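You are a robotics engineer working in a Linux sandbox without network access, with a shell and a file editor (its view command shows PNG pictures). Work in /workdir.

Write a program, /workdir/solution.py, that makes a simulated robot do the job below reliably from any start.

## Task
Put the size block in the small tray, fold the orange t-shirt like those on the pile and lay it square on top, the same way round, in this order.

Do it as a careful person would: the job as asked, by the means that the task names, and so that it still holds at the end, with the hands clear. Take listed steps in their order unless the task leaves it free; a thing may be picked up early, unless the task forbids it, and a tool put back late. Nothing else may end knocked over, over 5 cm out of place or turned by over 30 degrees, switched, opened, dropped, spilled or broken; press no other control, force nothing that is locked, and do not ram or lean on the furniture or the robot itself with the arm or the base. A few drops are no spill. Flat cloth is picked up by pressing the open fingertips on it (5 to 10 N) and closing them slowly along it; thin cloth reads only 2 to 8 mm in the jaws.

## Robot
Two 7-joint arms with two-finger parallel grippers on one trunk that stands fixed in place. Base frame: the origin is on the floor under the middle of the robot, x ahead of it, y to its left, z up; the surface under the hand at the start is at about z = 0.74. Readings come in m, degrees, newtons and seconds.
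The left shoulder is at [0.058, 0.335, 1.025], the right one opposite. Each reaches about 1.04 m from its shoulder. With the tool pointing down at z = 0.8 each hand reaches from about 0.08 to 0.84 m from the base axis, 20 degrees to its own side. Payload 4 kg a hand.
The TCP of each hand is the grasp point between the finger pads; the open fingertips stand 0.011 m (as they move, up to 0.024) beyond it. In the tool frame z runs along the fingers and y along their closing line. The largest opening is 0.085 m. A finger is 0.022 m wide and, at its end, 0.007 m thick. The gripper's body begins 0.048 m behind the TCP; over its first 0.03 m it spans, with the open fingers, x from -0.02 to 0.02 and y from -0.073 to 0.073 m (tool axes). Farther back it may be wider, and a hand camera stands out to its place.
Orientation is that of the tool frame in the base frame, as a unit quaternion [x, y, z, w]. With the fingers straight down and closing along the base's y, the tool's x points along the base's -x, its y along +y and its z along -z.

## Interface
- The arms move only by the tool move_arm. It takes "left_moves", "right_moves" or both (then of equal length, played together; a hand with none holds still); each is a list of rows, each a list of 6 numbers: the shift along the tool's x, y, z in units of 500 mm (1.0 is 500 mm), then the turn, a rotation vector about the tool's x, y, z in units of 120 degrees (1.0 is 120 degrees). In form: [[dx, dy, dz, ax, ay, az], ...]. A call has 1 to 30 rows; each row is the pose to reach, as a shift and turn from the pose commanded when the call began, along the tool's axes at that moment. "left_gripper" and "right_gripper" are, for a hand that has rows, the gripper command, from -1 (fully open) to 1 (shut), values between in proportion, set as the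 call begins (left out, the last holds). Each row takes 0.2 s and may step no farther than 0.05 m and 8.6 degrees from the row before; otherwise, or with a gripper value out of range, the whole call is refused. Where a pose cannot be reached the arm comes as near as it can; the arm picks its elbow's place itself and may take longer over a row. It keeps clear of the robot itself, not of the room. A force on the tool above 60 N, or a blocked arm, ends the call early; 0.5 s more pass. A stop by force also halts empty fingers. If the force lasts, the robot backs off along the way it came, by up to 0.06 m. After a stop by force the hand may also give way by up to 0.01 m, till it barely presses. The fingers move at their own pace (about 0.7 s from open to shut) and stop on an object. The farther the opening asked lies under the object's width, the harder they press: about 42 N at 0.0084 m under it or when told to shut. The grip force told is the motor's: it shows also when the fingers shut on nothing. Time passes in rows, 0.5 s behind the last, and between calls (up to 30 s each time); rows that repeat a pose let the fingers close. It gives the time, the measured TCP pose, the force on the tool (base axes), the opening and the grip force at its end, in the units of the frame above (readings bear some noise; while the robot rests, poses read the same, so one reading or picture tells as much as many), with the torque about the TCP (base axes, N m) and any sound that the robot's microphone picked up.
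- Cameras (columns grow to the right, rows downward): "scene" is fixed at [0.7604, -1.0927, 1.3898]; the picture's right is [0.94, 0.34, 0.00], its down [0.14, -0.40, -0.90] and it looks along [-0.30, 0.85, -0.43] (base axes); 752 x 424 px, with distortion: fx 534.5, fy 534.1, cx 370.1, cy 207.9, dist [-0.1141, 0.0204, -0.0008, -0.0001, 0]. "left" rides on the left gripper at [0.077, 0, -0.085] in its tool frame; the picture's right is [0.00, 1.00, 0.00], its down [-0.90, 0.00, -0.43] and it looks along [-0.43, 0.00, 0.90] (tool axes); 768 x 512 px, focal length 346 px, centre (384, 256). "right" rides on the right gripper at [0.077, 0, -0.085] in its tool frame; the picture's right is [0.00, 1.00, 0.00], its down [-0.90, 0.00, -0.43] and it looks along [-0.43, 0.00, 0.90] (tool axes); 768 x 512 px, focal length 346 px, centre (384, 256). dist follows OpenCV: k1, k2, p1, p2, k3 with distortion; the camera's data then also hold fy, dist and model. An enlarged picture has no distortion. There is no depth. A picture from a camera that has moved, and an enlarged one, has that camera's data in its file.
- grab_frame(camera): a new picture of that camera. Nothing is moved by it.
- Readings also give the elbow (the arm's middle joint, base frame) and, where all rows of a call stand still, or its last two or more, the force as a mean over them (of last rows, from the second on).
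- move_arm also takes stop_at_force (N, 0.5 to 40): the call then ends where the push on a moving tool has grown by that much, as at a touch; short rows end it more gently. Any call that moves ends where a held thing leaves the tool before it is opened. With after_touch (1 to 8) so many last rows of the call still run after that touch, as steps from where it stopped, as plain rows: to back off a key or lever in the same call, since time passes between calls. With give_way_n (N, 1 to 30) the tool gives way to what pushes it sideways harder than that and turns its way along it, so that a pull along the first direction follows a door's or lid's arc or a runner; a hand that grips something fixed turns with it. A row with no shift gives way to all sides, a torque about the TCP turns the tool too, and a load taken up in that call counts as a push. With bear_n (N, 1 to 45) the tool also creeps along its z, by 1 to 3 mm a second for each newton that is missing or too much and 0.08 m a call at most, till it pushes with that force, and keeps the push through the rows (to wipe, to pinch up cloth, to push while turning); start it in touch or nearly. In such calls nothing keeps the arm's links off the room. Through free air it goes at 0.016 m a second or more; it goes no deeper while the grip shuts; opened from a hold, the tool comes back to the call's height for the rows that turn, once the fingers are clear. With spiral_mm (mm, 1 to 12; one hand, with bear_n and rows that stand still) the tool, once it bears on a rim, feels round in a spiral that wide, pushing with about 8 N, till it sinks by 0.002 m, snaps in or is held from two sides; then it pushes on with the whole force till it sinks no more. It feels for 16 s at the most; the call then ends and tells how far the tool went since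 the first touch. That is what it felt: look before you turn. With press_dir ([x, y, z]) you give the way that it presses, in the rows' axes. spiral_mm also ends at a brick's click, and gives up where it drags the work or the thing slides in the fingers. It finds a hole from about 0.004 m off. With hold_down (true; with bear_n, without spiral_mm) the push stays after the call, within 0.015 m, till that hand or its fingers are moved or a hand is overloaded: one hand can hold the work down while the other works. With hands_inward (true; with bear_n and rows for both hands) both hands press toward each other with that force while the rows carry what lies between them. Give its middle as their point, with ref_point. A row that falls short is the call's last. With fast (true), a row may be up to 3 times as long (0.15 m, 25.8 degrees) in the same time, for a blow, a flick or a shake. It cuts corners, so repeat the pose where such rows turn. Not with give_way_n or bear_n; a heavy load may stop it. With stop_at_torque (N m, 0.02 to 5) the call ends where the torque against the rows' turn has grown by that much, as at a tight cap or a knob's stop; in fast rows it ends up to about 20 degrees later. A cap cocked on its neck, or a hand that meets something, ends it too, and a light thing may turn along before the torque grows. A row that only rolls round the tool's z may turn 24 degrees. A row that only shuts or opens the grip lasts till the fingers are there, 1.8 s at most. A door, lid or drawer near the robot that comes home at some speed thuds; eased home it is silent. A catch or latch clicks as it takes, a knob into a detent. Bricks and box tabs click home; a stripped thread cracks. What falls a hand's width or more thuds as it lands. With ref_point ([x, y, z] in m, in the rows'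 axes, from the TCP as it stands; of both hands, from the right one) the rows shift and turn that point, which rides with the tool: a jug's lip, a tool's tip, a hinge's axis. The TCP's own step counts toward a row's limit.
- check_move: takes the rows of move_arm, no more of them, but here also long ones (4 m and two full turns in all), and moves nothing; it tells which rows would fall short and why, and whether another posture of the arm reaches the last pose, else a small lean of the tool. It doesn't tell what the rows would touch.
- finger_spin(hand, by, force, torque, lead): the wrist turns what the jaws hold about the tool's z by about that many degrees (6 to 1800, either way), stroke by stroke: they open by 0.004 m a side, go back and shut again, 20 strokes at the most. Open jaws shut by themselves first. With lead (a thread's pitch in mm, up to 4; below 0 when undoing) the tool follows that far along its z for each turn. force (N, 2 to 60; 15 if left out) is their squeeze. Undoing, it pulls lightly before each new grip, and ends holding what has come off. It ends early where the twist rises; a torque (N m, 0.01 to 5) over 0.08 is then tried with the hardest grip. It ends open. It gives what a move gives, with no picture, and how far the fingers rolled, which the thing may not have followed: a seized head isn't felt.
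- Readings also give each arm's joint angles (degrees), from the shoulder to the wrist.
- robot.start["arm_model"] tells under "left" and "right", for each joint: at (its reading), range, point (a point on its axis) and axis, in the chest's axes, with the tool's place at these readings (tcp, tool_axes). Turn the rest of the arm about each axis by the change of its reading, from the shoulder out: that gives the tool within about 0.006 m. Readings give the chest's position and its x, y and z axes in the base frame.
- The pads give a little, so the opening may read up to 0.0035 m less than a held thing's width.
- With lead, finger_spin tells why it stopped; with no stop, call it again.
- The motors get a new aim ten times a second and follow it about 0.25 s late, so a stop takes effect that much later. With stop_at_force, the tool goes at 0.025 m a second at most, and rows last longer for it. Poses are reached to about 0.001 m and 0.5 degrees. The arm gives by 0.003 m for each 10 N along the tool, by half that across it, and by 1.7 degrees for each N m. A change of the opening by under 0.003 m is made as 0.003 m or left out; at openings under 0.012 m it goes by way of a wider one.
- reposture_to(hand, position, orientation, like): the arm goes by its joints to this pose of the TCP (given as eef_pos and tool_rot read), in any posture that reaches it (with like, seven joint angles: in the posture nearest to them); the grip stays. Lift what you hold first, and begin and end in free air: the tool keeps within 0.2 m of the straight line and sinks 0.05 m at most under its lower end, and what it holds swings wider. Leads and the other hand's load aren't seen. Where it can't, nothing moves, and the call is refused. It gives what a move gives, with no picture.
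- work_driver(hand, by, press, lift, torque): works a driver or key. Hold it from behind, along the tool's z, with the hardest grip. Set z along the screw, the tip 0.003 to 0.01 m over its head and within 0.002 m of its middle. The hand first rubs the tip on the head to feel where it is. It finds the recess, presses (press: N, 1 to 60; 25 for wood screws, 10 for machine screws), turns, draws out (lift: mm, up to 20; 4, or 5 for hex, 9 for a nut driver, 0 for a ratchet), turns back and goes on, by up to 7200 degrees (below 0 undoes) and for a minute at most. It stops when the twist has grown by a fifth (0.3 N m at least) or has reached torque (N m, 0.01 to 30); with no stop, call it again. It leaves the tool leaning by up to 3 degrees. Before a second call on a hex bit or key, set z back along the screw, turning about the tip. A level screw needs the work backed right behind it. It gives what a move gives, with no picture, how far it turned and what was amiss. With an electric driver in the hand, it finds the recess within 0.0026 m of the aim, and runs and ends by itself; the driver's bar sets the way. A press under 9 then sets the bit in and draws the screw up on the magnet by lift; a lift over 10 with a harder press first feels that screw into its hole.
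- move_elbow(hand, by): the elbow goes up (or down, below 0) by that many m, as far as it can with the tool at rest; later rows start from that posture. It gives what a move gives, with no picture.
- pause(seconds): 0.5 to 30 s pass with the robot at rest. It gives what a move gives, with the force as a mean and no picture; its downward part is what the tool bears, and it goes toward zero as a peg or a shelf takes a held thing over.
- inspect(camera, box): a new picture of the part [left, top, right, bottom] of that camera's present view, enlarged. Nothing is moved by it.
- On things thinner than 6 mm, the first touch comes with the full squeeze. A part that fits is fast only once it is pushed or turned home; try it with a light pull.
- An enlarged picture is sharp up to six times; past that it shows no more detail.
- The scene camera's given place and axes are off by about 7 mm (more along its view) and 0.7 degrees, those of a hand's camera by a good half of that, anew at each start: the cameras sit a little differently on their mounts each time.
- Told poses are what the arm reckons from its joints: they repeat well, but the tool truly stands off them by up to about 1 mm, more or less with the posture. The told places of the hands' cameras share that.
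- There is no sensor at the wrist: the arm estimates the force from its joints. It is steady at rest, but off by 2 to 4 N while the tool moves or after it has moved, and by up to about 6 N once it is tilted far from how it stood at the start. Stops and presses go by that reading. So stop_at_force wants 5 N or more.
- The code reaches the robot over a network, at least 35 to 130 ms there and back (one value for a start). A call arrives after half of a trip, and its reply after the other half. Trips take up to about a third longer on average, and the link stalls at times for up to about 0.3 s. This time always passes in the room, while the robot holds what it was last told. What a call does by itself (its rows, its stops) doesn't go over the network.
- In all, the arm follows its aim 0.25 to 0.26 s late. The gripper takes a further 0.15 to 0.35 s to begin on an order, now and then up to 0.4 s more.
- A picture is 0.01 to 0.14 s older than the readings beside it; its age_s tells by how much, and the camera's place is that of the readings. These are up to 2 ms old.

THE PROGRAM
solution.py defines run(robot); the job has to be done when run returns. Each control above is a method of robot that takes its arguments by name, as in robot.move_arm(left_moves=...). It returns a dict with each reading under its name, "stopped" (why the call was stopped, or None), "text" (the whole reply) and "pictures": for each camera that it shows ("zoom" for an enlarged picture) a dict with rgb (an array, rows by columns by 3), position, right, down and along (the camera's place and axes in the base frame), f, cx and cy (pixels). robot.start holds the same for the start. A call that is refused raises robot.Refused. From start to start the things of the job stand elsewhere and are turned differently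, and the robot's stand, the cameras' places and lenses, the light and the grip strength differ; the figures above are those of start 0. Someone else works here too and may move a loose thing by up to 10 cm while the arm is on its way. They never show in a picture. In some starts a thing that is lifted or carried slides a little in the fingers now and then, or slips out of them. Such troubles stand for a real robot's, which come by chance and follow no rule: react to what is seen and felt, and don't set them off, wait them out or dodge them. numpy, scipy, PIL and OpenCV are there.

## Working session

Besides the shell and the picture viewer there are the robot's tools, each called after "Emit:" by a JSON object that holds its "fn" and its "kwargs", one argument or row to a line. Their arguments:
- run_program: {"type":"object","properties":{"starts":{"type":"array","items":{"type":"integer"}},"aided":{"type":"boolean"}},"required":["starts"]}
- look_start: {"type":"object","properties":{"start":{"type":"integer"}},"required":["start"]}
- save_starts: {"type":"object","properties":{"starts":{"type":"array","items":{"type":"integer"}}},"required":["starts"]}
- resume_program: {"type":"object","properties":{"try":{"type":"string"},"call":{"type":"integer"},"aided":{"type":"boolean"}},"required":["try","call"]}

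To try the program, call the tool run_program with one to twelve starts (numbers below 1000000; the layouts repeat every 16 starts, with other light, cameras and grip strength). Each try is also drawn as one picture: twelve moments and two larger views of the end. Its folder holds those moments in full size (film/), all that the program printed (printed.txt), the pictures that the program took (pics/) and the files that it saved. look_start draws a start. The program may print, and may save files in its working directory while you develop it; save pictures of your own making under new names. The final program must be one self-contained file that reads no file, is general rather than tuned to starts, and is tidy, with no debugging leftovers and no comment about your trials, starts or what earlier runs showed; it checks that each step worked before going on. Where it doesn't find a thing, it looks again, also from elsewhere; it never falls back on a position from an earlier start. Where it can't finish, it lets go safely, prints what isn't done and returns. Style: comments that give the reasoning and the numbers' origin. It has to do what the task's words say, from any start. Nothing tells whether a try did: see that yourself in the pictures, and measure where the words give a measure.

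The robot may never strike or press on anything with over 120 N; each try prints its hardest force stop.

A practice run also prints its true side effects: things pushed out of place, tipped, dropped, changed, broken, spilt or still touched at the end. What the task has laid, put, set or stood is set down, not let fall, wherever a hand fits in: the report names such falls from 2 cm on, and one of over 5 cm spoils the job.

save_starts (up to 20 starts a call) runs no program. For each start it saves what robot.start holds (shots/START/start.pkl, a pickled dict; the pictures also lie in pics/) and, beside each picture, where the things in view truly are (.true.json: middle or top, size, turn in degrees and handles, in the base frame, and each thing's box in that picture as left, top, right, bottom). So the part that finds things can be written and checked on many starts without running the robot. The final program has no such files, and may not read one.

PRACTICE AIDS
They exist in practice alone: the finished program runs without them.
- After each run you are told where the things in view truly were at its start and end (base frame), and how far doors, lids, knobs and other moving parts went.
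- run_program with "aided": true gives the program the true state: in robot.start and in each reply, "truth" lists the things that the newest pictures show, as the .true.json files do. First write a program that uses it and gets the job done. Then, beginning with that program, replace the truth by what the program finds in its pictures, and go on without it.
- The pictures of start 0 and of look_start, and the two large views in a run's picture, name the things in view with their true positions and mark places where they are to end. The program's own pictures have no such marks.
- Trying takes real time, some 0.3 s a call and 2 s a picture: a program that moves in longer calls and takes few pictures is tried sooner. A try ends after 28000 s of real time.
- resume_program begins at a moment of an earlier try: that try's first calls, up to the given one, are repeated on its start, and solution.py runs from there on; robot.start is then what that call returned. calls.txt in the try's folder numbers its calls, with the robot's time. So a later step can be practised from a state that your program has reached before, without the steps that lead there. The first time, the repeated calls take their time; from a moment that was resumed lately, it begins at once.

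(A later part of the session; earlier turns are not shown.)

Emit:
{"fn": "run_program", "kwargs": {
  "starts": [32,33,34,35,36,37,38,39,40,41,44,47]
}}

```text
start 32: the program ran to its end; ended at 315 s after 210 calls; force stops 0; side effects: none; picture: runs/020_start32/film.png
truly, at the start (base frame, m): size block middle [0.549, -0.363, 0.811], turned -60.0 degrees; tee dish top [0.448, 0.259, 0.744], turned -38.0 degrees; orange t-shirt middle [0.632, -0.028, 0.773], its own corners (two of the hem, then the upper outer ends) [[0.619, -0.078, 0.775], [0.604, -0.059, 0.741], [0.629, 0.012, 0.741], [0.687, -0.135, 0.751]], the middle of its top edge [0.695, -0.018, 0.742], 17% lying open; small tray middle [0.448, 0.259, 0.748], turned -38.0 degrees; folded orange t-shirt middle [0.571, -0.35, 0.792], turned -68.0 degrees; folded orange t-shirt middle [0.578, -0.356, 0.771], turned -67.0 degrees; folded orange t-shirt middle [0.581, -0.347, 0.75], turned -70.0 degrees
truly, at the end (base frame, m): size block middle [0.761, 0.379, 0.753], turned -1.0 degrees; tee dish top [0.759, 0.381, 0.744], turned 0.0 degrees; orange t-shirt middle [0.632, -0.028, 0.773], its own corners (two of the hem, then the upper outer ends) [[0.619, -0.078, 0.775], [0.604, -0.059, 0.741], [0.629, 0.012, 0.741], [0.687, -0.135, 0.751]], the middle of its top edge [0.695, -0.018, 0.742], 17% lying open; folded orange t-shirt middle [0.572, -0.351, 0.792], turned -68.0 degrees; folded orange t-shirt middle [0.581, -0.347, 0.75], turned -70.0 degrees; folded orange t-shirt middle [0.578, -0.356, 0.771], turned -67.0 degrees; small tray middle [0.759, 0.381, 0.748], turned 0.0 degrees
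Not done: the shirt could not be spread out

start 33: the program ran to its end; ended at 608 s after 311 calls; force stops 0; side effects: none; picture: runs/020_start33/film.png
truly, at the start (base frame, m): size block middle [0.522, -0.317, 0.811], turned -107.0 degrees; tee dish top [0.512, 0.411, 0.744], turned 18.0 degrees; orange t-shirt middle [0.617, 0.048, 0.773], its own corners (two of the hem, then the upper outer ends) [[0.606, -0.002, 0.775], [0.59, 0.017, 0.741], [0.611, 0.088, 0.741], [0.677, -0.056, 0.751]], the middle of its top edge [0.679, 0.062, 0.742], 17% lying open; small tray middle [0.512, 0.411, 0.748], turned 18.0 degrees; folded orange t-shirt middle [0.547, -0.325, 0.792], turned -115.0 degrees; folded orange t-shirt middle [0.546, -0.331, 0.771], turned -114.0 degrees; folded orange t-shirt middle [0.554, -0.325, 0.75], turned -117.0 degrees
truly, at the end (base frame, m): size block middle [0.504, 0.485, 0.753], turned -77.0 degrees; tee dish top [0.509, 0.486, 0.744], turned 0.0 degrees; orange t-shirt middle [0.512, 0.119, 0.747], its own corners (two of the hem, then the upper outer ends) [[0.585, -0.1, 0.762], [0.457, -0.079, 0.76], [0.701, 0.173, 0.75], [0.63, 0.269, 0.744]], the middle of its top edge [0.46, 0.325, 0.748], 52% lying open; small tray middle [0.509, 0.486, 0.748], turned 0.0 degrees; folded orange t-shirt middle [0.547, -0.325, 0.792], turned -115.0 degrees; folded orange t-shirt middle [0.546, -0.331, 0.771], turned -114.0 degrees; folded orange t-shirt middle [0.554, -0.325, 0.75], turned -117.0 degrees
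Not done: the shirt could not be spread out

start 34: the program ran to its end; ended at 143 s after 121 calls; force stops 0; side effects: none; picture: runs/020_start34/film.png
truly, at the start (base frame, m): size block middle [0.434, -0.326, 0.811], turned -96.0 degrees; tee dish top [0.333, 0.298, 0.744], turned 6.0 degrees; orange t-shirt middle [0.477, 0.123, 0.773], its own corners (two of the hem, then the upper outer ends) [[0.442, 0.085, 0.775], [0.438, 0.11, 0.741], [0.493, 0.16, 0.741], [0.476, 0.003, 0.751]], the middle of its top edge [0.537, 0.103, 0.742], 18% lying open; folded orange t-shirt middle [0.46, -0.329, 0.792], turned -104.0 degrees; folded orange t-shirt middle [0.46, -0.344, 0.771], turned -103.0 degrees; folded orange t-shirt middle [0.467, -0.337, 0.75], turned -105.0 degrees; small tray middle [0.333, 0.298, 0.748], turned 6.0 degrees
truly, at the end (base frame, m): size block middle [0.337, 0.296, 0.753], turned -84.0 degrees; tee dish top [0.333, 0.298, 0.744], turned 6.0 degrees; orange t-shirt middle [0.477, 0.123, 0.773], its own corners (two of the hem, then the upper outer ends) [[0.442, 0.085, 0.775], [0.438, 0.11, 0.741], [0.493, 0.16, 0.741], [0.476, 0.003, 0.751]], the middle of its top edge [0.537, 0.103, 0.742], 18% lying open; small tray middle [0.333, 0.298, 0.748], turned 6.0 degrees
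Not done: the tray could not be slid

start 35: the program ran to its end; ended at 769 s after 388 calls; force stops 0; side effects: none; picture: runs/020_start35/film.png
truly, at the start (base frame, m): size block middle [0.498, -0.567, 0.811], turned -58.0 degrees; tee dish top [0.442, 0.114, 0.744], turned -14.0 degrees; orange t-shirt middle [0.489, -0.071, 0.773], its own corners (two of the hem, then the upper outer ends) [[0.465, -0.117, 0.775], [0.454, -0.095, 0.741], [0.494, -0.031, 0.741], [0.52, -0.187, 0.751]], the middle of its top edge [0.552, -0.074, 0.742], 17% lying open; small tray middle [0.442, 0.114, 0.748], turned -14.0 degrees; folded orange t-shirt middle [0.52, -0.554, 0.792], turned -66.0 degrees; folded orange t-shirt middle [0.526, -0.559, 0.771], turned -65.0 degrees; folded orange t-shirt middle [0.529, -0.551, 0.75], turned -67.0 degrees
truly, at the end (base frame, m): size block middle [0.437, 0.249, 0.753], turned 91.0 degrees; tee dish top [0.44, 0.25, 0.744], turned 0.0 degrees; orange t-shirt middle [0.626, -0.072, 0.757], its own corners (two of the hem, then the upper outer ends) [[0.593, -0.213, 0.751], [0.54, -0.231, 0.742], [0.67, -0.01, 0.744], [0.774, -0.003, 0.746]], the middle of its top edge [0.597, 0.068, 0.745], 36% lying open; folded orange t-shirt middle [0.52, -0.554, 0.792], turned -66.0 degrees; folded orange t-shirt middle [0.526, -0.559, 0.771], turned -65.0 degrees; folded orange t-shirt middle [0.529, -0.551, 0.75], turned -67.0 degrees
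Not done: the shirt could not be spread out

start 36: the program ran to its end; ended at 474 s after 287 calls; force stops 0; side effects: none; picture: runs/020_start36/film.png
truly, at the start (base frame, m): size block middle [0.534, -0.34, 0.811], turned -69.0 degrees; tee dish top [0.57, 0.349, 0.744], turned 17.0 degrees; orange t-shirt middle [0.488, 0.038, 0.773], its own corners (two of the hem, then the upper outer ends) [[0.464, -0.008, 0.775], [0.453, 0.015, 0.741], [0.493, 0.078, 0.741], [0.518, -0.078, 0.751]], the middle of its top edge [0.551, 0.035, 0.742], 17% lying open; folded orange t-shirt middle [0.558, -0.332, 0.792], turned -77.0 degrees; folded orange t-shirt middle [0.564, -0.332, 0.771], turned -76.0 degrees; folded orange t-shirt middle [0.569, -0.325, 0.75], turned -79.0 degrees; small tray middle [0.57, 0.349, 0.748], turned 17.0 degrees
truly, at the end (base frame, m): size block middle [0.718, 0.382, 0.753], turned -86.0 degrees; tee dish top [0.718, 0.384, 0.744], turned 0.0 degrees; orange t-shirt middle [0.511, 0.129, 0.755], its own corners (two of the hem, then the upper outer ends) [[0.574, 0.081, 0.765], [0.493, -0.092, 0.742], [0.49, -0.049, 0.741], [0.487, 0.301, 0.741]], the middle of its top edge [0.524, 0.105, 0.742], 37% lying open; small tray middle [0.718, 0.384, 0.748], turned 0.0 degrees; folded orange t-shirt middle [0.558, -0.332, 0.792], turned -77.0 degrees; folded orange t-shirt middle [0.564, -0.332, 0.771], turned -76.0 degrees; folded orange t-shirt middle [0.569, -0.325, 0.75], turned -79.0 degrees
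Not done: the shirt could not be spread out

start 37: the program ran to its end; ended at 116 s after 87 calls; force stops 0; side effects: none; picture: runs/020_start37/film.png
truly, at the start (base frame, m): size block middle [0.57, -0.514, 0.811], turned -88.0 degrees; tee dish top [0.678, 0.17, 0.744], turned -1.0 degrees; orange t-shirt middle [0.669, -0.149, 0.773], its own corners (two of the hem, then the upper outer ends) [[0.631, -0.183, 0.775], [0.629, -0.158, 0.741], [0.689, -0.113, 0.741], [0.656, -0.268, 0.751]], the middle of its top edge [0.727, -0.174, 0.742], 17% lying open; folded orange t-shirt middle [0.596, -0.514, 0.792], turned -96.0 degrees; folded orange t-shirt middle [0.598, -0.525, 0.771], turned -95.0 degrees; folded orange t-shirt middle [0.604, -0.521, 0.75], turned -98.0 degrees; small tray middle [0.678, 0.17, 0.748], turned -1.0 degrees
truly, at the end (base frame, m): size block middle [0.579, -0.515, 0.811], turned -87.0 degrees; tee dish top [0.678, 0.17, 0.744], turned -1.0 degrees; orange t-shirt middle [0.669, -0.149, 0.773], its own corners (two of the hem, then the upper outer ends) [[0.631, -0.183, 0.775], [0.629, -0.158, 0.741], [0.689, -0.113, 0.741], [0.656, -0.268, 0.751]], the middle of its top edge [0.727, -0.174, 0.742], 17% lying open; folded orange t-shirt middle [0.596, -0.514, 0.792], turned -96.0 degrees
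Not done: the block is not in the tray

start 38: the program ran to its end; ended at 529 s after 284 calls; force stops 1, the hardest at 60 N; side effects: none; picture: runs/020_start38/film.png
truly, at the start (base frame, m): size block middle [0.57, -0.316, 0.811], turned -66.0 degrees; tee dish top [0.506, 0.349, 0.744], turned 20.0 degrees; orange t-shirt middle [0.481, -0.01, 0.773], its own corners (two of the hem, then the upper outer ends) [[0.447, -0.049, 0.775], [0.442, -0.025, 0.741], [0.495, 0.028, 0.741], [0.483, -0.13, 0.751]], the middle of its top edge [0.541, -0.028, 0.742], 18% lying open; folded orange t-shirt middle [0.594, -0.306, 0.792], turned -74.0 degrees; folded orange t-shirt middle [0.6, -0.307, 0.771], turned -73.0 degrees; folded orange t-shirt middle [0.604, -0.299, 0.75], turned -76.0 degrees; small tray middle [0.506, 0.349, 0.748], turned 20.0 degrees
truly, at the end (base frame, m): size block middle [0.719, 0.413, 0.753], turned -91.0 degrees; tee dish top [0.722, 0.409, 0.744], turned 0.0 degrees; orange t-shirt middle [0.637, 0.086, 0.755], its own corners (two of the hem, then the upper outer ends) [[0.639, 0.295, 0.755], [0.656, 0.218, 0.747], [0.696, -0.078, 0.741], [0.656, 0.07, 0.741]], the middle of its top edge [0.635, -0.08, 0.748], 33% lying open; small tray middle [0.722, 0.409, 0.748], turned 0.0 degrees; folded orange t-shirt middle [0.633, -0.31, 0.792], turned -96.0 degrees; folded orange t-shirt middle [0.631, -0.302, 0.771], turned -92.0 degrees; folded orange t-shirt middle [0.636, -0.297, 0.75], turned -94.0 degrees
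Not done: the shirt could not be spread out

start 39: the program ran to its end; ended at 757 s after 411 calls; force stops 0; side effects: none; picture: runs/020_start39/film.png
truly, at the start (base frame, m): size block middle [0.661, -0.444, 0.811], turned -85.0 degrees; tee dish top [0.5, 0.166, 0.744], turned 16.0 degrees; orange t-shirt middle [0.592, -0.001, 0.773], its own corners (two of the hem, then the upper outer ends) [[0.567, -0.046, 0.775], [0.557, -0.023, 0.741], [0.598, 0.039, 0.741], [0.62, -0.118, 0.751]], the middle of its top edge [0.655, -0.005, 0.742], 18% lying open; small tray middle [0.5, 0.166, 0.748], turned 16.0 degrees
truly, at the end (base frame, m): size block middle [0.498, 0.344, 0.753], turned -9.0 degrees; tee dish top [0.5, 0.341, 0.744], turned 0.0 degrees; orange t-shirt middle [0.746, -0.026, 0.759], its own corners (two of the hem, then the upper outer ends) [[0.749, 0.175, 0.748], [0.694, 0.057, 0.747], [0.706, -0.285, 0.761], [0.76, 0.094, 0.741]], the middle of its top edge [0.733, -0.16, 0.741], 26% lying open; folded orange t-shirt middle [0.686, -0.442, 0.792], turned -93.0 degrees; folded orange t-shirt middle [0.688, -0.45, 0.771], turned -92.0 degrees; folded orange t-shirt middle [0.694, -0.447, 0.75], turned -94.0 degrees
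Not done: the shirt could not be spread out

start 40: the program ran to its end; ended at 793 s after 399 calls; force stops 0; side effects: none; picture: runs/020_start40/film.png
truly, at the start (base frame, m): size block middle [0.461, -0.421, 0.811], turned -98.0 degrees; tee dish top [0.396, 0.263, 0.744], turned 2.0 degrees; orange t-shirt middle [0.496, -0.068, 0.773], its own corners (two of the hem, then the upper outer ends) [[0.457, -0.102, 0.775], [0.455, -0.077, 0.741], [0.515, -0.032, 0.741], [0.481, -0.187, 0.751]], the middle of its top edge [0.553, -0.094, 0.742], 17% lying open; folded orange t-shirt middle [0.486, -0.425, 0.792], turned -105.0 degrees; folded orange t-shirt middle [0.487, -0.438, 0.771], turned -104.0 degrees; folded orange t-shirt middle [0.494, -0.432, 0.75], turned -107.0 degrees; small tray middle [0.396, 0.263, 0.748], turned 2.0 degrees
truly, at the end (base frame, m): size block middle [0.396, 0.38, 0.753], turned -1.0 degrees; tee dish top [0.403, 0.377, 0.744], turned 0.0 degrees; orange t-shirt middle [0.627, -0.009, 0.758], its own corners (two of the hem, then the upper outer ends) [[0.585, 0.205, 0.742], [0.64, 0.055, 0.742], [0.592, -0.181, 0.741], [0.732, 0.069, 0.741]], the middle of its top edge [0.588, -0.099, 0.747], 33% lying open
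Not done: the shirt could not be spread out

start 41: the program ran to its end; ended at 166 s after 128 calls; force stops 0; side effects: tee block was dropped, not set down; picture: runs/020_start41/film.png
truly, at the start (base frame, m): size block middle [0.515, -0.54, 0.811], turned -72.0 degrees; tee dish top [0.365, 0.067, 0.744], turned 23.0 degrees; orange t-shirt middle [0.426, -0.18, 0.773], its own corners (two of the hem, then the upper outer ends) [[0.41, -0.229, 0.775], [0.396, -0.208, 0.741], [0.425, -0.139, 0.741], [0.474, -0.29, 0.751]], the middle of its top edge [0.489, -0.173, 0.742], 17% lying open; folded orange t-shirt middle [0.54, -0.532, 0.792], turned -80.0 degrees; folded orange t-shirt middle [0.547, -0.533, 0.771], turned -79.0 degrees; folded orange t-shirt middle [0.551, -0.526, 0.75], turned -81.0 degrees; small tray middle [0.365, 0.067, 0.748], turned 23.0 degrees
truly, at the end (base frame, m): tee dish top [0.365, 0.067, 0.744], turned 23.0 degrees; orange t-shirt middle [0.426, -0.18, 0.773], its own corners (two of the hem, then the upper outer ends) [[0.41, -0.229, 0.775], [0.396, -0.208, 0.741], [0.425, -0.139, 0.741], [0.474, -0.29, 0.751]], the middle of its top edge [0.489, -0.173, 0.742], 17% lying open
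Not done: the block is not in the tray

start 44: the program ran to its end; ended at 255 s after 198 calls; force stops 0; side effects: none; picture: runs/020_start44/film.png
truly, at the start (base frame, m): size block middle [0.591, -0.412, 0.811], turned -106.0 degrees; tee dish top [0.607, 0.243, 0.744], turned 5.0 degrees; orange t-shirt middle [0.711, -0.076, 0.773], its own corners (two of the hem, then the upper outer ends) [[0.67, -0.107, 0.775], [0.67, -0.082, 0.741], [0.733, -0.042, 0.741], [0.689, -0.194, 0.751]], the middle of its top edge [0.767, -0.106, 0.742], 17% lying open; small tray middle [0.607, 0.243, 0.748], turned 5.0 degrees; folded orange t-shirt middle [0.615, -0.42, 0.792], turned -114.0 degrees; folded orange t-shirt middle [0.615, -0.426, 0.771], turned -113.0 degrees; folded orange t-shirt middle [0.622, -0.421, 0.75], turned -116.0 degrees
truly, at the end (base frame, m): size block middle [0.819, 0.311, 0.753], turned -6.0 degrees; tee dish top [0.822, 0.311, 0.744], turned 0.0 degrees; orange t-shirt middle [0.711, -0.076, 0.773], its own corners (two of the hem, then the upper outer ends) [[0.67, -0.107, 0.775], [0.67, -0.082, 0.741], [0.733, -0.042, 0.741], [0.689, -0.194, 0.751]], the middle of its top edge [0.767, -0.106, 0.742], 17% lying open; small tray middle [0.822, 0.311, 0.748], turned 0.0 degrees; folded orange t-shirt middle [0.615, -0.419, 0.792], turned -114.0 degrees; folded orange t-shirt middle [0.615, -0.426, 0.771], turned -113.0 degrees; folded orange t-shirt middle [0.622, -0.421, 0.75], turned -116.0 degrees
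Not done: the shirt could not be spread out

start 47: the program ran to its end; ended at 700 s after 359 calls; force stops 0; side effects: none; picture: runs/020_start47/film.png
truly, at the start (base frame, m): size block middle [0.629, -0.484, 0.811], turned -74.0 degrees; tee dish top [0.568, 0.302, 0.744], turned -32.0 degrees; orange t-shirt middle [0.584, -0.053, 0.773], its own corners (two of the hem, then the upper outer ends) [[0.544, -0.085, 0.775], [0.543, -0.06, 0.741], [0.606, -0.018, 0.741], [0.563, -0.171, 0.751]], the middle of its top edge [0.64, -0.082, 0.742], 18% lying open; folded orange t-shirt middle [0.654, -0.477, 0.792], turned -82.0 degrees; folded orange t-shirt middle [0.66, -0.477, 0.771], turned -81.0 degrees; folded orange t-shirt middle [0.665, -0.471, 0.75], turned -83.0 degrees; small tray middle [0.568, 0.302, 0.748], turned -32.0 degrees
truly, at the end (base frame, m): size block middle [0.563, 0.307, 0.753], turned -1.0 degrees; tee dish top [0.567, 0.309, 0.744], turned 0.0 degrees; orange t-shirt middle [0.634, -0.044, 0.757], its own corners (two of the hem, then the upper outer ends) [[0.619, -0.35, 0.742], [0.593, -0.142, 0.741], [0.605, 0.193, 0.748], [0.619, -0.107, 0.741]], the middle of its top edge [0.64, 0.113, 0.744], 28% lying open; folded orange t-shirt middle [0.654, -0.477, 0.792], turned -82.0 degrees; folded orange t-shirt middle [0.66, -0.478, 0.771], turned -81.0 degrees; folded orange t-shirt middle [0.665, -0.471, 0.75], turned -83.0 degrees; small tray middle [0.567, 0.309, 0.748], turned 0.0 degrees
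Not done: the shirt could not be spread out
```

```bash
cd /workdir; for s in 32 33 34 35 36 37 38 39 40 41 44 47; do echo "== $s"; grep -v '^   ' runs/020_start$s/log.txt | grep -v 'close look' | cut -c1-170 | head -42; done | head -330
```

```text
== 32
table [ 0.347 -0.743] [0.971 0.453]
tray [0.444 0.261] 140.93626860117496 [0.059 0.046] block [ 0.546 -0.363] 118.39883013885145 [0.027 0.021] 0.05999999999999999
trouble the block slipped out
tray [0.445 0.261] 140.92264419917387 [0.059 0.046] block [0.43  0.041] 139.511088308053 [0.026 0.022] 0.01
tray [0.444 0.261] 140.9723570603586 [0.059 0.046] block [0.443 0.26 ] 140.93002502801585 [0.027 0.02 ] 0.01
pile [ 0.568 -0.355] 20.373322738171876 [0.115 0.103] 1120 [ 0.525 -0.365] 0.05820000000000004
mount [0.921 0.582 0.309] [0.343 0.335 0.05 ] [0.447 0.257 0.76 ] [0.459 0.394 0.182 0.254 0.302 0.511 0.477]
mount [-2.58  -2.293 -0.288] [-0.068 -0.184  0.004] [ 0.527 -0.362  0.796] [0.256 0.342 0.386 0.314 0.224 0.355 0.368]
pile [ 0.57  -0.352] 19.983278754685248 [0.114 0.103] 1115 [ 0.528 -0.361] 0.05820000000000004
lane 0.08931431084413943 room now -0.19169854 then 0.025 [0.76 0.38]
tray [0.447 0.259] 142.6293893611088 goal [0.76 0.38] 180.0
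  tray grip 0.01 -127.40115812160974 (np.float64(0.0), np.float64(-0.0543545193886001)) 10 37.40115812160974
tray [0.756 0.38 ] -179.77648213185682 goal [0.76 0.38] 180.0
SHIRT area 0.031 front False yoke [ 0.565 -0.102] 29 misfit 0.0108 pose [ 0.331 -0.15 ] 6.1 amiss 0.1239
trouble the cloth is not in the fingers
SHIRT area 0.031 front False yoke [ 0.564 -0.102] 29 misfit 0.0109 pose [ 0.332 -0.151] 6.2 amiss 0.1242
trouble the cloth is not in the fingers
SHIRT area 0.031 front False yoke [ 0.565 -0.101] 29 misfit 0.0109 pose [ 0.323 -0.147] 5.5 amiss 0.1243
trouble the cloth is not in the fingers
SHIRT area 0.031 front False yoke [ 0.564 -0.102] 29 misfit 0.0109 pose [ 0.331 -0.15 ] 6.0 amiss 0.1240
trouble the cloth is not in the fingers
SHIRT area 0.031 front False yoke [ 0.565 -0.102] 29 misfit 0.0109 pose [ 0.33  -0.149] 5.9 amiss 0.1241
trouble the cloth is not in the fingers
SHIRT area 0.031 front False yoke [ 0.565 -0.101] 29 misfit 0.0109 pose [ 0.656 -0.238] 51.4 amiss 0.1265
trouble the cloth is not in the fingers
SHIRT area 0.031 front False yoke [ 0.564 -0.101] 29 misfit 0.0108 pose [ 0.471 -0.234] 31.9 amiss 0.1226
trouble the cloth is not in the fingers
SHIRT area 0.031 front False yoke [ 0.564 -0.101] 29 misfit 0.0109 pose [ 0.332 -0.15 ] 6.0 amiss 0.1241
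trouble the cloth is not in the fingers
SHIRT area 0.031 front False yoke [ 0.565 -0.102] 29 misfit 0.0108 pose [ 0.336 -0.154] 6.8 amiss 0.1246
trouble the cloth is not in the fingers
== 33
table [ 0.357 -0.635] [0.969 0.557]
tray [0.513 0.411] 16.95337769387254 [0.056 0.048] block [ 0.523 -0.316] 73.32868574188701 [0.027 0.021] 0.05499999999999999
tray [0.513 0.408] 16.676012298088843 [0.057 0.048] block [0.509 0.41 ] 121.08571232595051 [0.025 0.02 ] 0.01
pile [ 0.55  -0.327] 154.63775681912387 [0.113 0.102] 1056 [ 0.513 -0.302] 0.05820000000000004
mount [ 3.947 -2.327 -0.062] [-0.062  0.254  0.323] [0.508 0.403 0.751] [1.496 5.139 0.666 0.23  0.318 0.127 0.543]
mount [-0.603  3.448  0.222] [-0.176  0.003  0.129] [ 0.509 -0.301  0.792] [0.404 0.082 0.167 0.137 0.069 0.266 0.295]
pile [ 0.545 -0.327] 154.07381904098537 [0.113 0.103] 1057 [ 0.509 -0.302] 0.05820000000000004
lane 0.12064099395553274 room now -0.064619325 then 0.025 [0.51 0.49]
tray [0.512 0.408] 17.030303973042294 goal [0.51 0.49] 0.0
  tray grip 0.01 -72.33627778937714 (np.float64(0.0), np.float64(0.05217716798677262)) 10 -17.663722210622865
tray [0.508 0.484] -0.18839318442658812 goal [0.51 0.49] 0.0
SHIRT area 0.030 front False yoke [ 0.551 -0.01 ] 33 misfit 0.0112 pose [ 0.217 -0.021] -1.3 amiss 0.1264
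span 0.32855214198053856
span 0.42235791693775554
SHIRT area 0.085 front False yoke [0.586 0.035] 154 misfit 0.0063 pose [0.252 0.111] 11.4 amiss 0.0745
span 0.3625688348438128
span 0.45115109442403
SHIRT area 0.072 front False yoke [0.579 0.214] -154 misfit 0.0059 pose [ 0.708 -0.061] 143.9 amiss 0.0828
span 0.4153012039472075
SHIRT area 0.072 front False yoke [0.564 0.196] -156 misfit 0.0064 pose [0.707 0.306] -141.0 amiss 0.0867
span 0.41852833834759623
SHIRT area 0.079 front False yoke [ 0.598 -0.07 ] 124 misfit 0.0060 pose [0.707 0.325] -131.1 amiss 0.0810
span 0.45598900206035675
SHIRT area 0.123 front False yoke [0.766 0.128] 173 misfit 0.0068 pose [0.273 0.116] 3.2 amiss 0.0414
span 0.3607515765731315
span 0.4243936498111158
SHIRT area 0.067 front True yoke [0.591 0.19 ] 169 misfit 0.0091 pose [0.695 0.032] 151.9 amiss 0.0902
span 0.4243650551117516
SHIRT area 0.073 front False yoke [0.404 0.065] -16 misfit 0.0062 pose [ 0.329 -0.119] 74.9 amiss 0.0894
span 0.4282048691923061
SHIRT area 0.072 front False yoke [0.393 0.073] -7 misfit 0.0062 pose [ 0.687 -0.005] 141.4 amiss 0.0845
span 0.437155933277818
== 34
table [ 0.251 -0.649] [0.885 0.563]
tray [0.337 0.3  ] 4.122564975584228 [0.057 0.047] block [ 0.439 -0.328] 84.59126999076477 [0.027 0.021] 0.06499999999999999
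tray [0.337 0.3  ] 4.1203372839554895 [0.058 0.047] block [0.338 0.299] 94.7075822558818 [0.026 0.022] 0.01
pile [ 0.465 -0.334] 164.61005256566807 [0.115 0.104] 1133 [ 0.424 -0.317] 0.06150000000000001
mount [1.674 0.427 1.321] [-0.232  0.059 -0.097] [0.337 0.297 0.758] [0.248 0.223 0.146 0.017 0.204 0.34  0.232]
mount [-1.714  5.235  1.062] [-0.137 -0.195 -0.151] [ 0.417 -0.313  0.8  ] [0.2   0.347 0.052 0.142 0.194 0.511 0.302]
pile [ 0.459 -0.331] 165.0074302891059 [0.115 0.104] 1125 [ 0.418 -0.314] 0.06150000000000001
lane 0.10399377852371988 room now -0.146462 then 0.025 [0.33 0.47]
tray [0.334 0.299] 6.16935438184876 goal [0.33 0.47] 0.0
  tray grip 0.01 95.9536364966084 (np.float64(0.0), np.float64(-0.05481096822730715)) 10 -5.953636496608425
tray [0.332 0.298] 5.498049004293452 goal [0.33 0.47] 0.0
  tray grip 0.01 95.44079470256702 (np.float64(0.0), np.float64(-0.05479672541038366)) 10 -5.440794702567004
tray [0.332 0.298] 5.434103734112643 goal [0.33 0.47] 0.0
  tray grip 0.01 95.42893023401996 (np.float64(0.0), np.float64(-0.05482375436238922)) 10 -5.42893023401993
tray [0.332 0.299] 5.98919250627607 goal [0.33 0.47] 0.0
  tray grip 0.01 95.88982588072207 (np.float64(0.0), np.float64(-0.054846384136355064)) 10 -5.889825880722057
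== 35
table [ 0.207 -0.783] [0.825 0.397]
tray [0.442 0.108] 166.54640531638904 [0.056 0.047] block [ 0.493 -0.563] 121.29367618360021 [0.023 0.019] 0.09999999999999998
tray [0.442 0.108] 166.53893993070648 [0.056 0.047] block [0.437 0.105] 79.70918469265534 [0.023 0.019] 0.039999999999999994
pile [ 0.522 -0.553] 23.105614417016753 [0.112 0.101] 1007 [ 0.48  -0.564] 0.06369999999999999
mount [-3.954 -1.84  -1.284] [ 0.195 -0.65   0.099] [0.439 0.112 0.758] [0.309 0.315 0.742 0.033 0.574 0.162 0.365]
mount [ 4.447  0.617 -0.901] [-0.339 -0.19   0.133] [ 0.477 -0.567  0.793] [0.179 0.125 0.222 0.435 0.461 0.675 0.529]
pile [ 0.519 -0.556] 22.553377465651337 [0.112 0.101] 1034 [ 0.478 -0.567] 0.06369999999999999
lane -0.11426245362461618 room now -0.09464395 then 0.025 [0.44 0.25]
tray [0.441 0.113] 166.25399285852046 goal [0.44 0.25] 180.0
  tray grip 0.01 -103.69439811352169 (np.float64(0.0), np.float64(-0.053354462922412325)) 10 13.694398113521686
tray [0.441 0.247] 179.70263988801355 goal [0.44 0.25] 180.0
SHIRT area 0.031 front False yoke [ 0.409 -0.111] 16 misfit 0.0108 pose [ 0.476 -0.275] 40.8 amiss 0.1254
span 0.3531770802303003
span 0.4235089019135253
SHIRT area 0.101 front False yoke [0.59  0.024] -150 misfit 0.0064 pose [0.402 0.141] -79.9 amiss 0.0587
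span 0.3715398632717625
span 0.42305153350389835
SHIRT area 0.042 front True yoke [ 0.659 -0.156] 166 misfit 0.0090 pose [ 0.835 -0.109] -170.4 amiss 0.1180
span 0.2714332698841467
span 0.45980866672997805
SHIRT area 0.056 front False yoke [ 0.649 -0.17 ] 174 misfit 0.0054 pose [ 0.308 -0.194] 20.2 amiss 0.1014
span 0.33965829888286253
span 0.3976342666320396
SHIRT area 0.053 front False yoke [ 0.507 -0.184] -4 misfit 0.0053 pose [ 0.701 -0.325] 119.6 amiss 0.1017
trouble a move with the cloth was cut short (stopped in row 4 (left hand): the held thing left the tool; the commanded pose is now the measured one)
SHIRT area 0.053 front False yoke [ 0.507 -0.184] -4 misfit 0.0050 pose [ 0.71  -0.323] 120.7 amiss 0.1015
span 0.32712812474625286
span 0.3119995032047327
SHIRT area 0.047 front False yoke [ 0.712 -0.144] 175 misfit 0.0037 pose [ 0.368 -0.101] -10.9 amiss 0.1082
span 0.36845957715874345
span 0.3958257950159388
SHIRT area 0.052 front False yoke [ 0.534 -0.12 ] -10 misfit 0.0064 pose [ 0.373 -0.161] 19.6 amiss 0.1031
span 0.30488373193727475
span 0.36904205722383454
SHIRT area 0.051 front False yoke [ 0.698 -0.153] 174 misfit 0.0057 pose [ 0.388 -0.172] 2.2 amiss 0.1048
span 0.4044360394425799
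span 0.4158797422332567
== 36
table [ 0.301 -0.693] [0.933 0.509]
tray [0.57  0.346] 16.766883960181342 [0.057 0.047] block [ 0.535 -0.343] 110.2439316850813 [0.026 0.021] 0.07499999999999998
tray [0.571 0.343] 17.183391124057934 [0.057 0.047] block [0.572 0.345] 111.23224176727723 [0.026 0.021] 0.01
pile [ 0.559 -0.336] 12.042925908186628 [0.115 0.103] 1099 [ 0.515 -0.339] 0.05969999999999999
mount [ 4.54  -9.212  0.022] [-1.493 -0.076  0.689] [0.566 0.336 0.765] [10.132 10.385 11.251  4.088  1.927  4.022  1.881]
mount [-1.826  0.986 -0.09 ] [-0.024 -0.143  0.422] [ 0.513 -0.337  0.799] [0.06  0.22  0.372 0.595 0.371 0.302 0.265]
pile [ 0.558 -0.334] 11.140369816885842 [0.115 0.103] 1086 [ 0.514 -0.337] 0.05969999999999999
lane 0.09394632203263728 room now -0.09957887 then 0.025 [0.72 0.38]
tray [0.572 0.345] 17.016903304611255 goal [0.72 0.38] 0.0
  tray grip 0.01 -72.94244926651145 (np.float64(0.0), np.float64(-0.05617154760514054)) 10 -17.057550733488554
tray [0.72  0.382] 0.5547490123702955 goal [0.72 0.38] 0.0
SHIRT area 0.032 front False yoke [0.441 0.131] -83 misfit 0.0107 pose [ 0.262 -0.176] 62.0 amiss 0.1248
span 0.17823459260199745
span 0.2630505274657323
trouble the cloth is not in the fingers
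SHIRT area 0.032 front False yoke [ 0.458 -0.02 ] -30 misfit 0.0083 pose [0.343 0.29 ] -72.2 amiss 0.1232
trouble the cloth is not in the fingers
SHIRT area 0.034 front False yoke [ 0.599 -0.099] 160 misfit 0.0082 pose [ 0.792 -0.111] 156.6 amiss 0.1193
trouble the cloth is not in the fingers
SHIRT area 0.055 front False yoke [0.42  0.175] 0 misfit 0.0052 pose [0.767 0.313] -158.2 amiss 0.0998
trouble the cloth is not in the fingers
SHIRT area 0.060 front False yoke [0.433 0.164] -24 misfit 0.0058 pose [0.611 0.089] 167.0 amiss 0.1006
trouble the cloth is not in the fingers
SHIRT area 0.060 front False yoke [0.432 0.155] -23 misfit 0.0058 pose [ 0.718 -0.024] 140.4 amiss 0.0935
trouble the cloth is not in the fingers
SHIRT area 0.062 front False yoke [0.428 0.153] -26 misfit 0.0059 pose [0.622 0.168] -175.9 amiss 0.0992
trouble the cloth is not in the fingers
SHIRT area 0.062 front False yoke [0.624 0.159] -175 misfit 0.0060 pose [0.672 0.124] 163.4 amiss 0.0952
trouble the cloth is not in the fingers
SHIRT area 0.063 front False yoke [0.624 0.158] -174 misfit 0.0061 pose [0.673 0.123] 163.7 amiss 0.0952
trouble the cloth is not in the fingers
== 37
table [ 0.357 -0.841] [0.975 0.357]
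tray [0.682 0.17 ] 178.81552375151568 [0.056 0.046] block [ 0.946 -0.766] 95.9616124480386 [0.056 0.021] 0.06999999999999999
trouble a thing is no longer where it was seen
tray [0.681 0.17 ] -0.8347561661021325 [0.056 0.047] block [ 0.944 -0.732] 95.03538009477194 [0.062 0.023] 0.07499999999999998
trouble a thing is no longer where it was seen
tray [0.681 0.17 ] -0.6119064970082513 [0.056 0.047] block [ 0.948 -0.702] 92.03994928856976 [0.051 0.022] 0.06999999999999999
trouble a thing is no longer where it was seen
tray [0.682 0.17 ] -1.2632378494931569 [0.056 0.047] block [ 0.573 -0.513] 90.75777437350612 [0.026 0.02 ] 0.07499999999999998
trouble a thing is no longer where it was seen
tray [0.681 0.17 ] -1.3542181691909676 [0.057 0.047] block [ 0.947 -0.697] 90.80709108281471 [0.065 0.023] 0.06999999999999999
trouble a thing is no longer where it was seen
== 38
table [ 0.305 -0.681] [0.929 0.505]
tray [0.51  0.349] 19.710660968671323 [0.055 0.046] block [ 0.574 -0.311] 113.46402317755383 [0.026 0.021] 0.06999999999999999
tray [0.508 0.353] 19.308315865787478 [0.055 0.046] block [0.504 0.358] 107.70701010673594 [0.025 0.02 ] 0.015
pile [ 0.592 -0.304] 14.221925272631497 [0.113 0.101] 1050 [ 0.549 -0.309] 0.06069999999999999
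mount [4.443 2.337 0.161] [-0.319 -0.109 -0.077] [0.5   0.355 0.75 ] [0.25  0.202 0.176 0.348 0.294 0.214 0.062]
mount [ 1.689 -2.24  -0.913] [-0.334  0.262 -0.055] [ 0.548 -0.312  0.793] [1.746 0.794 0.885 0.997 1.325 1.019 7.273]
pile [ 0.593 -0.304] 14.172192296101734 [0.113 0.101] 1060 [ 0.55  -0.308] 0.06069999999999999
lane 0.12725811890641678 room now -0.1282642 then 0.025 [0.72 0.41]
tray [0.505 0.351] 19.54874836880607 goal [0.72 0.41] 0.0
  tray grip 0.01 -70.37129063593676 (np.float64(0.0), np.float64(-0.051832593279834624)) 10 -19.62870936406324
tray [0.719 0.406] -0.37893620624154395 goal [0.72 0.41] 0.0
SHIRT area 0.030 front False yoke [ 0.391 -0.039] 3 misfit 0.0112 pose [ 0.229 -0.232] 57.4 amiss 0.1249
trouble the cloth is not in the fingers
SHIRT area 0.029 front False yoke [ 0.576 -0.086] 112 misfit 0.0110 pose [ 0.507 -0.372] 103.7 amiss 0.1252
trouble the cloth is not in the fingers
SHIRT area 0.026 front False yoke [ 0.482 -0.098] 59 misfit 0.0119 pose [0.554 0.299] -117.1 amiss 0.1294
trouble the cloth is not in the fingers
SHIRT area 0.037 front False yoke [0.594 0.046] -116 misfit 0.0053 pose [ 0.407 -0.41 ] 71.3 amiss 0.1181
trouble the cloth is not in the fingers
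SHIRT area 0.033 front False yoke [ 0.459 -0.056] -22 misfit 0.0097 pose [ 0.54  -0.381] 71.6 amiss 0.1201
span 0.25998323022841296
span 0.4543806333901127
SHIRT area 0.093 front True yoke [ 0.494 -0.068] 113 misfit 0.0055 pose [0.217 0.122] -3.2 amiss 0.0656
span 0.4339855527549276
SHIRT area 0.115 front True yoke [ 0.617 -0.032] 133 misfit 0.0023 pose [ 0.661 -0.015] 135.7 amiss 0.0413
shoulders {'left': array([0.691, 0.129]), 'right': array([ 0.453, -0.097])} 43.43995499975938 90 {'left': (np.float64(-103.56004500024062), 20), 'right': (np.float64(10.4
SHIRT area 0.151 front False yoke [0.371 0.221] -11 misfit 0.0048 pose [0.343 0.141] -0.4 amiss 0.0088
span 0.381003333318752
span 0.4698553607228505
SHIRT area 0.051 front False yoke [0.707 0.072] -170 misfit 0.0059 pose [0.575 0.326] -98.8 amiss 0.1066
span 0.26405813753792934
span 0.44751663656226237
== 39
table [ 0.403 -0.727] [1.025 0.457]
tray [0.503 0.168] 15.14370180045348 [0.056 0.046] block [ 0.661 -0.441] 92.1904233417978 [0.024 0.02 ] 0.08499999999999998
tray [0.503 0.168] 15.090903009445915 [0.056 0.046] block [0.5   0.171] -174.30818021906748 [0.024 0.02 ] 0.019999999999999997
pile [ 0.684 -0.441] -3.779005093602759 [0.112 0.102] 1051 [ 0.641 -0.432] 0.060200000000000045
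mount [ 0.845  1.408 -0.18 ] [-0.112 -0.051  0.067] [0.496 0.169 0.757] [0.057 0.149 0.208 0.097 0.278 0.174 0.049]
mount [ 2.459  0.351 -0.651] [ 0.067  0.203 -0.176] [ 0.642 -0.435  0.791] [0.096 0.439 0.36  0.186 0.206 0.351 0.311]
pile [ 0.685 -0.445] 176.22558567976807 [0.113 0.101] 1059 [ 0.642 -0.435] 0.060200000000000045
lane -0.03179559518146291 room now -0.15331739 then 0.025 [0.5  0.34]
tray [0.501 0.166] 15.038659140191623 goal [0.5  0.34] 0.0
  tray grip 0.01 -74.61266636890988 (np.float64(0.0), np.float64(0.053179816167142895)) 10 -15.387333631090115
tray [0.501 0.166] 15.112228822261185 goal [0.5  0.34] 0.0
  tray grip 0.01 -74.58787642006388 (np.float64(0.0), np.float64(0.05315427879601348)) 10 -15.412123579936122
tray [0.503 0.338] -0.9303975184430604 goal [0.5  0.34] 0.0
SHIRT area 0.031 front False yoke [0.548 0.1  ] -86 misfit 0.0105 pose [ 0.569 -0.204] 38.7 amiss 0.1260
span 0.24910002007225931
span 0.47176602251539906
SHIRT area 0.047 front False yoke [ 0.798 -0.085] -177 misfit 0.0056 pose [0.487 0.096] -32.6 amiss 0.1084
span 0.39977875131127216
span 0.47285876326869525
SHIRT area 0.058 front True yoke [0.658 0.123] -21 misfit 0.0062 pose [ 0.554 -0.133] 39.7 amiss 0.0953
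span 0.39238100106911394
span 0.45697518532191655
SHIRT area 0.051 front False yoke [0.678 0.069] -4 misfit 0.0047 pose [0.629 0.211] -62.4 amiss 0.1019
span 0.2626338325501876
span 0.39717194009647766
SHIRT area 0.051 front False yoke [ 0.822 -0.047] 169 misfit 0.0053 pose [0.9   0.179] -140.1 amiss 0.1035
span 0.2086357112289265
span 0.3934520682370344
SHIRT area 0.060 front True yoke [0.707 0.028] -5 misfit 0.0056 pose [ 1.048 -0.108] 154.9 amiss 0.0967
span 0.35638441323941206
span 0.4219421879831407
SHIRT area 0.047 front True yoke [ 0.671 -0.047] 2 misfit 0.0054 pose [1.062 0.056] -159.6 amiss 0.1118
span 0.38578540667059974
span 0.4779929078971779
SHIRT area 0.058 front False yoke [0.656 0.068] -5 misfit 0.0062 pose [0.796 0.219] -101.7 amiss 0.0986
span 0.30780308640427895
span 0.39319436669413255
SHIRT area 0.051 front True yoke [ 0.693 -0.107] -10 misfit 0.0083 pose [0.618 0.14 ] -50.1 amiss 0.1025
span 0.3136070471146974
span 0.44522212433795333
== 40
table [ 0.247 -0.735] [0.881 0.471]
tray [0.396 0.272] -177.68925338053367 [0.056 0.048] block [ 0.462 -0.413] 85.14555805117718 [0.026 0.02 ] 0.08499999999999998
trouble the block is not in the fingers
tray [0.396 0.272] 2.3703528682239354 [0.056 0.047] block [ 0.501 -0.481] 78.4178789718759 [0.026 0.02 ] 0.08499999999999998
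tray [0.396 0.272] -177.71413588052775 [0.056 0.048] block [0.389 0.273] -179.5080354808843 [0.024 0.02 ] 0.03
pile [ 0.486 -0.418] 163.5772375075237 [0.117 0.107] 1128 [ 0.446 -0.4  ] 0.05940000000000002
pile [ 0.486 -0.419] 163.57400054960135 [0.117 0.106] 1125 [ 0.446 -0.401] 0.05940000000000002
mount [5.258 1.814 3.655] [ 0.225  0.078 -0.063] [0.389 0.267 0.766] [ 2.199 21.979  1.089  0.642  0.422  0.738  1.405]
mount [ 5.286 -1.349  0.72 ] [-0.082  0.264 -0.043] [ 0.445 -0.408  0.807] [0.352 0.541 0.624 0.134 0.436 0.226 0.269]
pile [ 0.487 -0.427] 163.66986779317898 [0.117 0.106] 1120 [ 0.446 -0.409] 0.05940000000000002
lane 0.012123325807707086 room now -0.084082544 then 0.025 [0.4  0.38]
tray [0.396 0.268] -178.61162628839656 goal [0.4  0.38] -180.0
  tray grip 0.01 -88.48246044349548 (np.float64(0.0), np.float64(0.05611732412141088)) 10 -1.5175395565045164
tray [0.403 0.381] -179.87759290297697 goal [0.4  0.38] -180.0
SHIRT area 0.032 front False yoke [ 0.593 -0.01 ] -128 misfit 0.0107 pose [ 0.222 -0.267] 51.0 amiss 0.1231
span 0.3609643472699208
span 0.40284053917151885
SHIRT area 0.083 front False yoke [0.476 0.201] -121 misfit 0.0056 pose [ 0.561 -0.094] 142.4 amiss 0.0725
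span 0.34224057328142726
span 0.48528369022665496
SHIRT area 0.059 front False yoke [ 0.751 -0.055] 175 misfit 0.0049 pose [0.618 0.202] -101.6 amiss 0.1003
span 0.40844834434723815
span 0.47216976819783796
SHIRT area 0.043 front False yoke [ 0.576 -0.099] 5 misfit 0.0056 pose [ 0.914 -0.131] 148.5 amiss 0.1127
span 0.3272148835245732
span 0.3983188044770169
SHIRT area 0.048 front False yoke [ 0.719 -0.055] -175 misfit 0.0064 pose [ 0.802 -0.045] -173.2 amiss 0.1090
span 0.2700396452375095
span 0.47280118443168057
SHIRT area 0.067 front False yoke [0.54  0.043] 3 misfit 0.0060 pose [0.502 0.146] -45.2 amiss 0.0886
span 0.35667005761627923
span 0.4353569799601242
SHIRT area 0.057 front False yoke [0.719 0.104] -175 misfit 0.0052 pose [0.766 0.235] -121.4 amiss 0.0971
span 0.3223682521589246
span 0.4069201150103052
SHIRT area 0.062 front True yoke [ 0.603 -0.118] 26 misfit 0.0083 pose [0.424 0.084] -20.4 amiss 0.0933
span 0.44134282593013785
SHIRT area 0.063 front False yoke [ 0.561 -0.042] 12 misfit 0.0045 pose [0.519 0.209] -46.5 amiss 0.0915
span 0.4272330043430634
== 41
table [ 0.251 -0.837] [0.877 0.353]
tray [0.364 0.069] 21.811141243247445 [0.058 0.05 ] block [ 0.518 -0.542] 106.69980174939008 [0.027 0.021] 0.05999999999999999
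trouble a thing is no longer where it was seen
trouble the block was not found
trouble the block was not found
trouble the block was not found
trouble the block was not found
== 44
table [ 0.405 -0.787] [1.037 0.409]
tray [0.611 0.243] 4.828323420875366 [0.056 0.047] block [ 0.596 -0.411] 76.22238739325665 [0.026 0.02 ] 0.08499999999999998
tray [0.611 0.243] 4.954633449963482 [0.056 0.047] block [0.609 0.241] -0.981896278904331 [0.023 0.02 ] 0.03
pile [ 0.618 -0.418] 155.0363267696216 [0.115 0.104] 1118 [ 0.581 -0.394] 0.05989999999999997
mount [ 0.174 -0.42  -0.064] [-0.343 -0.123  0.523] [0.605 0.242 0.752] [0.324 0.485 0.327 0.271 0.435 0.113 0.279]
mount [1.441 3.463 0.945] [-0.09   0.153 -0.031] [ 0.577 -0.396  0.799] [0.325 0.322 0.56  0.128 0.642 0.094 0.332]
pile [ 0.614 -0.421] 155.1726292279194 [0.115 0.104] 1134 [ 0.577 -0.397] 0.05989999999999997
lane 0.026877697826644675 room now -0.12732695 then 0.025 [0.82 0.31]
tray [0.607 0.241] 4.902461050615887 goal [0.82 0.31] 0.0
  tray grip 0.005768287085696505 4.54681533084522 (np.float64(-0.026540299544916397), np.float64(-0.04272855509587632)) 10 -4.54681533084522
tray [0.82  0.308] 179.84541930348678 goal [0.82 0.31] 0.0
SHIRT area 0.031 front False yoke [ 0.627 -0.075] -9 misfit 0.0107 pose [ 0.484 -0.396] 43.3 amiss 0.1240
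trouble the cloth is not in the fingers
SHIRT area 0.031 front False yoke [ 0.627 -0.076] -9 misfit 0.0107 pose [ 0.371 -0.235] 10.7 amiss 0.1255
trouble the cloth is not in the fingers
SHIRT area 0.031 front False yoke [ 0.627 -0.075] -9 misfit 0.0107 pose [0.36 0.12] -40.5 amiss 0.1252
trouble the cloth is not in the fingers
SHIRT area 0.031 front False yoke [ 0.624 -0.077] -9 misfit 0.0107 pose [ 0.358 -0.223] 8.8 amiss 0.1257
trouble the cloth is not in the fingers
SHIRT area 0.031 front False yoke [ 0.625 -0.077] -9 misfit 0.0107 pose [0.358 0.117] -40.1 amiss 0.1253
trouble the cloth is not in the fingers
SHIRT area 0.031 front False yoke [ 0.624 -0.078] -9 misfit 0.0107 pose [ 0.321 -0.141] -2.8 amiss 0.1263
trouble the cloth is not in the fingers
SHIRT area 0.031 front False yoke [ 0.625 -0.078] -8 misfit 0.0107 pose [0.355 0.114] -39.5 amiss 0.1257
trouble the cloth is not in the fingers
SHIRT area 0.031 front False yoke [ 0.627 -0.076] -9 misfit 0.0107 pose [0.356 0.113] -39.6 amiss 0.1256
trouble the cloth is not in the fingers
SHIRT area 0.031 front False yoke [ 0.627 -0.075] -9 misfit 0.0107 pose [0.34  0.073] -34.1 amiss 0.1251
trouble the cloth is not in the fingers
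== 47
table [ 0.297 -0.729] [0.923 0.455]
tray [0.564 0.304] 147.78920705276948 [0.055 0.047] block [ 0.626 -0.479] 106.09608178777563 [0.026 0.021] 0.07499999999999998
tray [0.565 0.304] 147.8890574755061 [0.056 0.047] block [0.561 0.303] 147.33102309280463 [0.024 0.019] 0.024999999999999998
pile [ 0.649 -0.475] 6.783031042103883 [0.114 0.103] 1080 [ 0.605 -0.474] 0.0586
mount [ 3.727 -0.989  0.134] [ 0.111 -0.194 -0.177] [0.564 0.303 0.75 ] [1.508 7.547 0.827 0.88  0.981 0.568 1.36 ]
mount [ 1.996 -4.309  0.195] [-0.087  0.207  0.052] [ 0.608 -0.478  0.795] [0.323 0.219 0.395 0.142 0.213 0.233 0.315]
pile [ 0.652 -0.478] 6.835536418818405 [0.114 0.103] 1063 [ 0.609 -0.478] 0.0586
lane -0.058215932455205455 room now 0.0004480037 then 0.025 [0.57 0.31]
tray [0.566 0.301] 147.74868275793892 goal [0.57 0.31] 180.0
  tray grip 0.01 -122.12417869834684 (np.float64(0.0), np.float64(0.05172962378274169)) 10 32.12417869834684
tray [0.565 0.307] 179.93133606368121 goal [0.57 0.31] 180.0
SHIRT area 0.031 front False yoke [ 0.494 -0.054] -6 misfit 0.0108 pose [ 0.26  -0.278] 47.7 amiss 0.1250
span 0.3408210527534941
```

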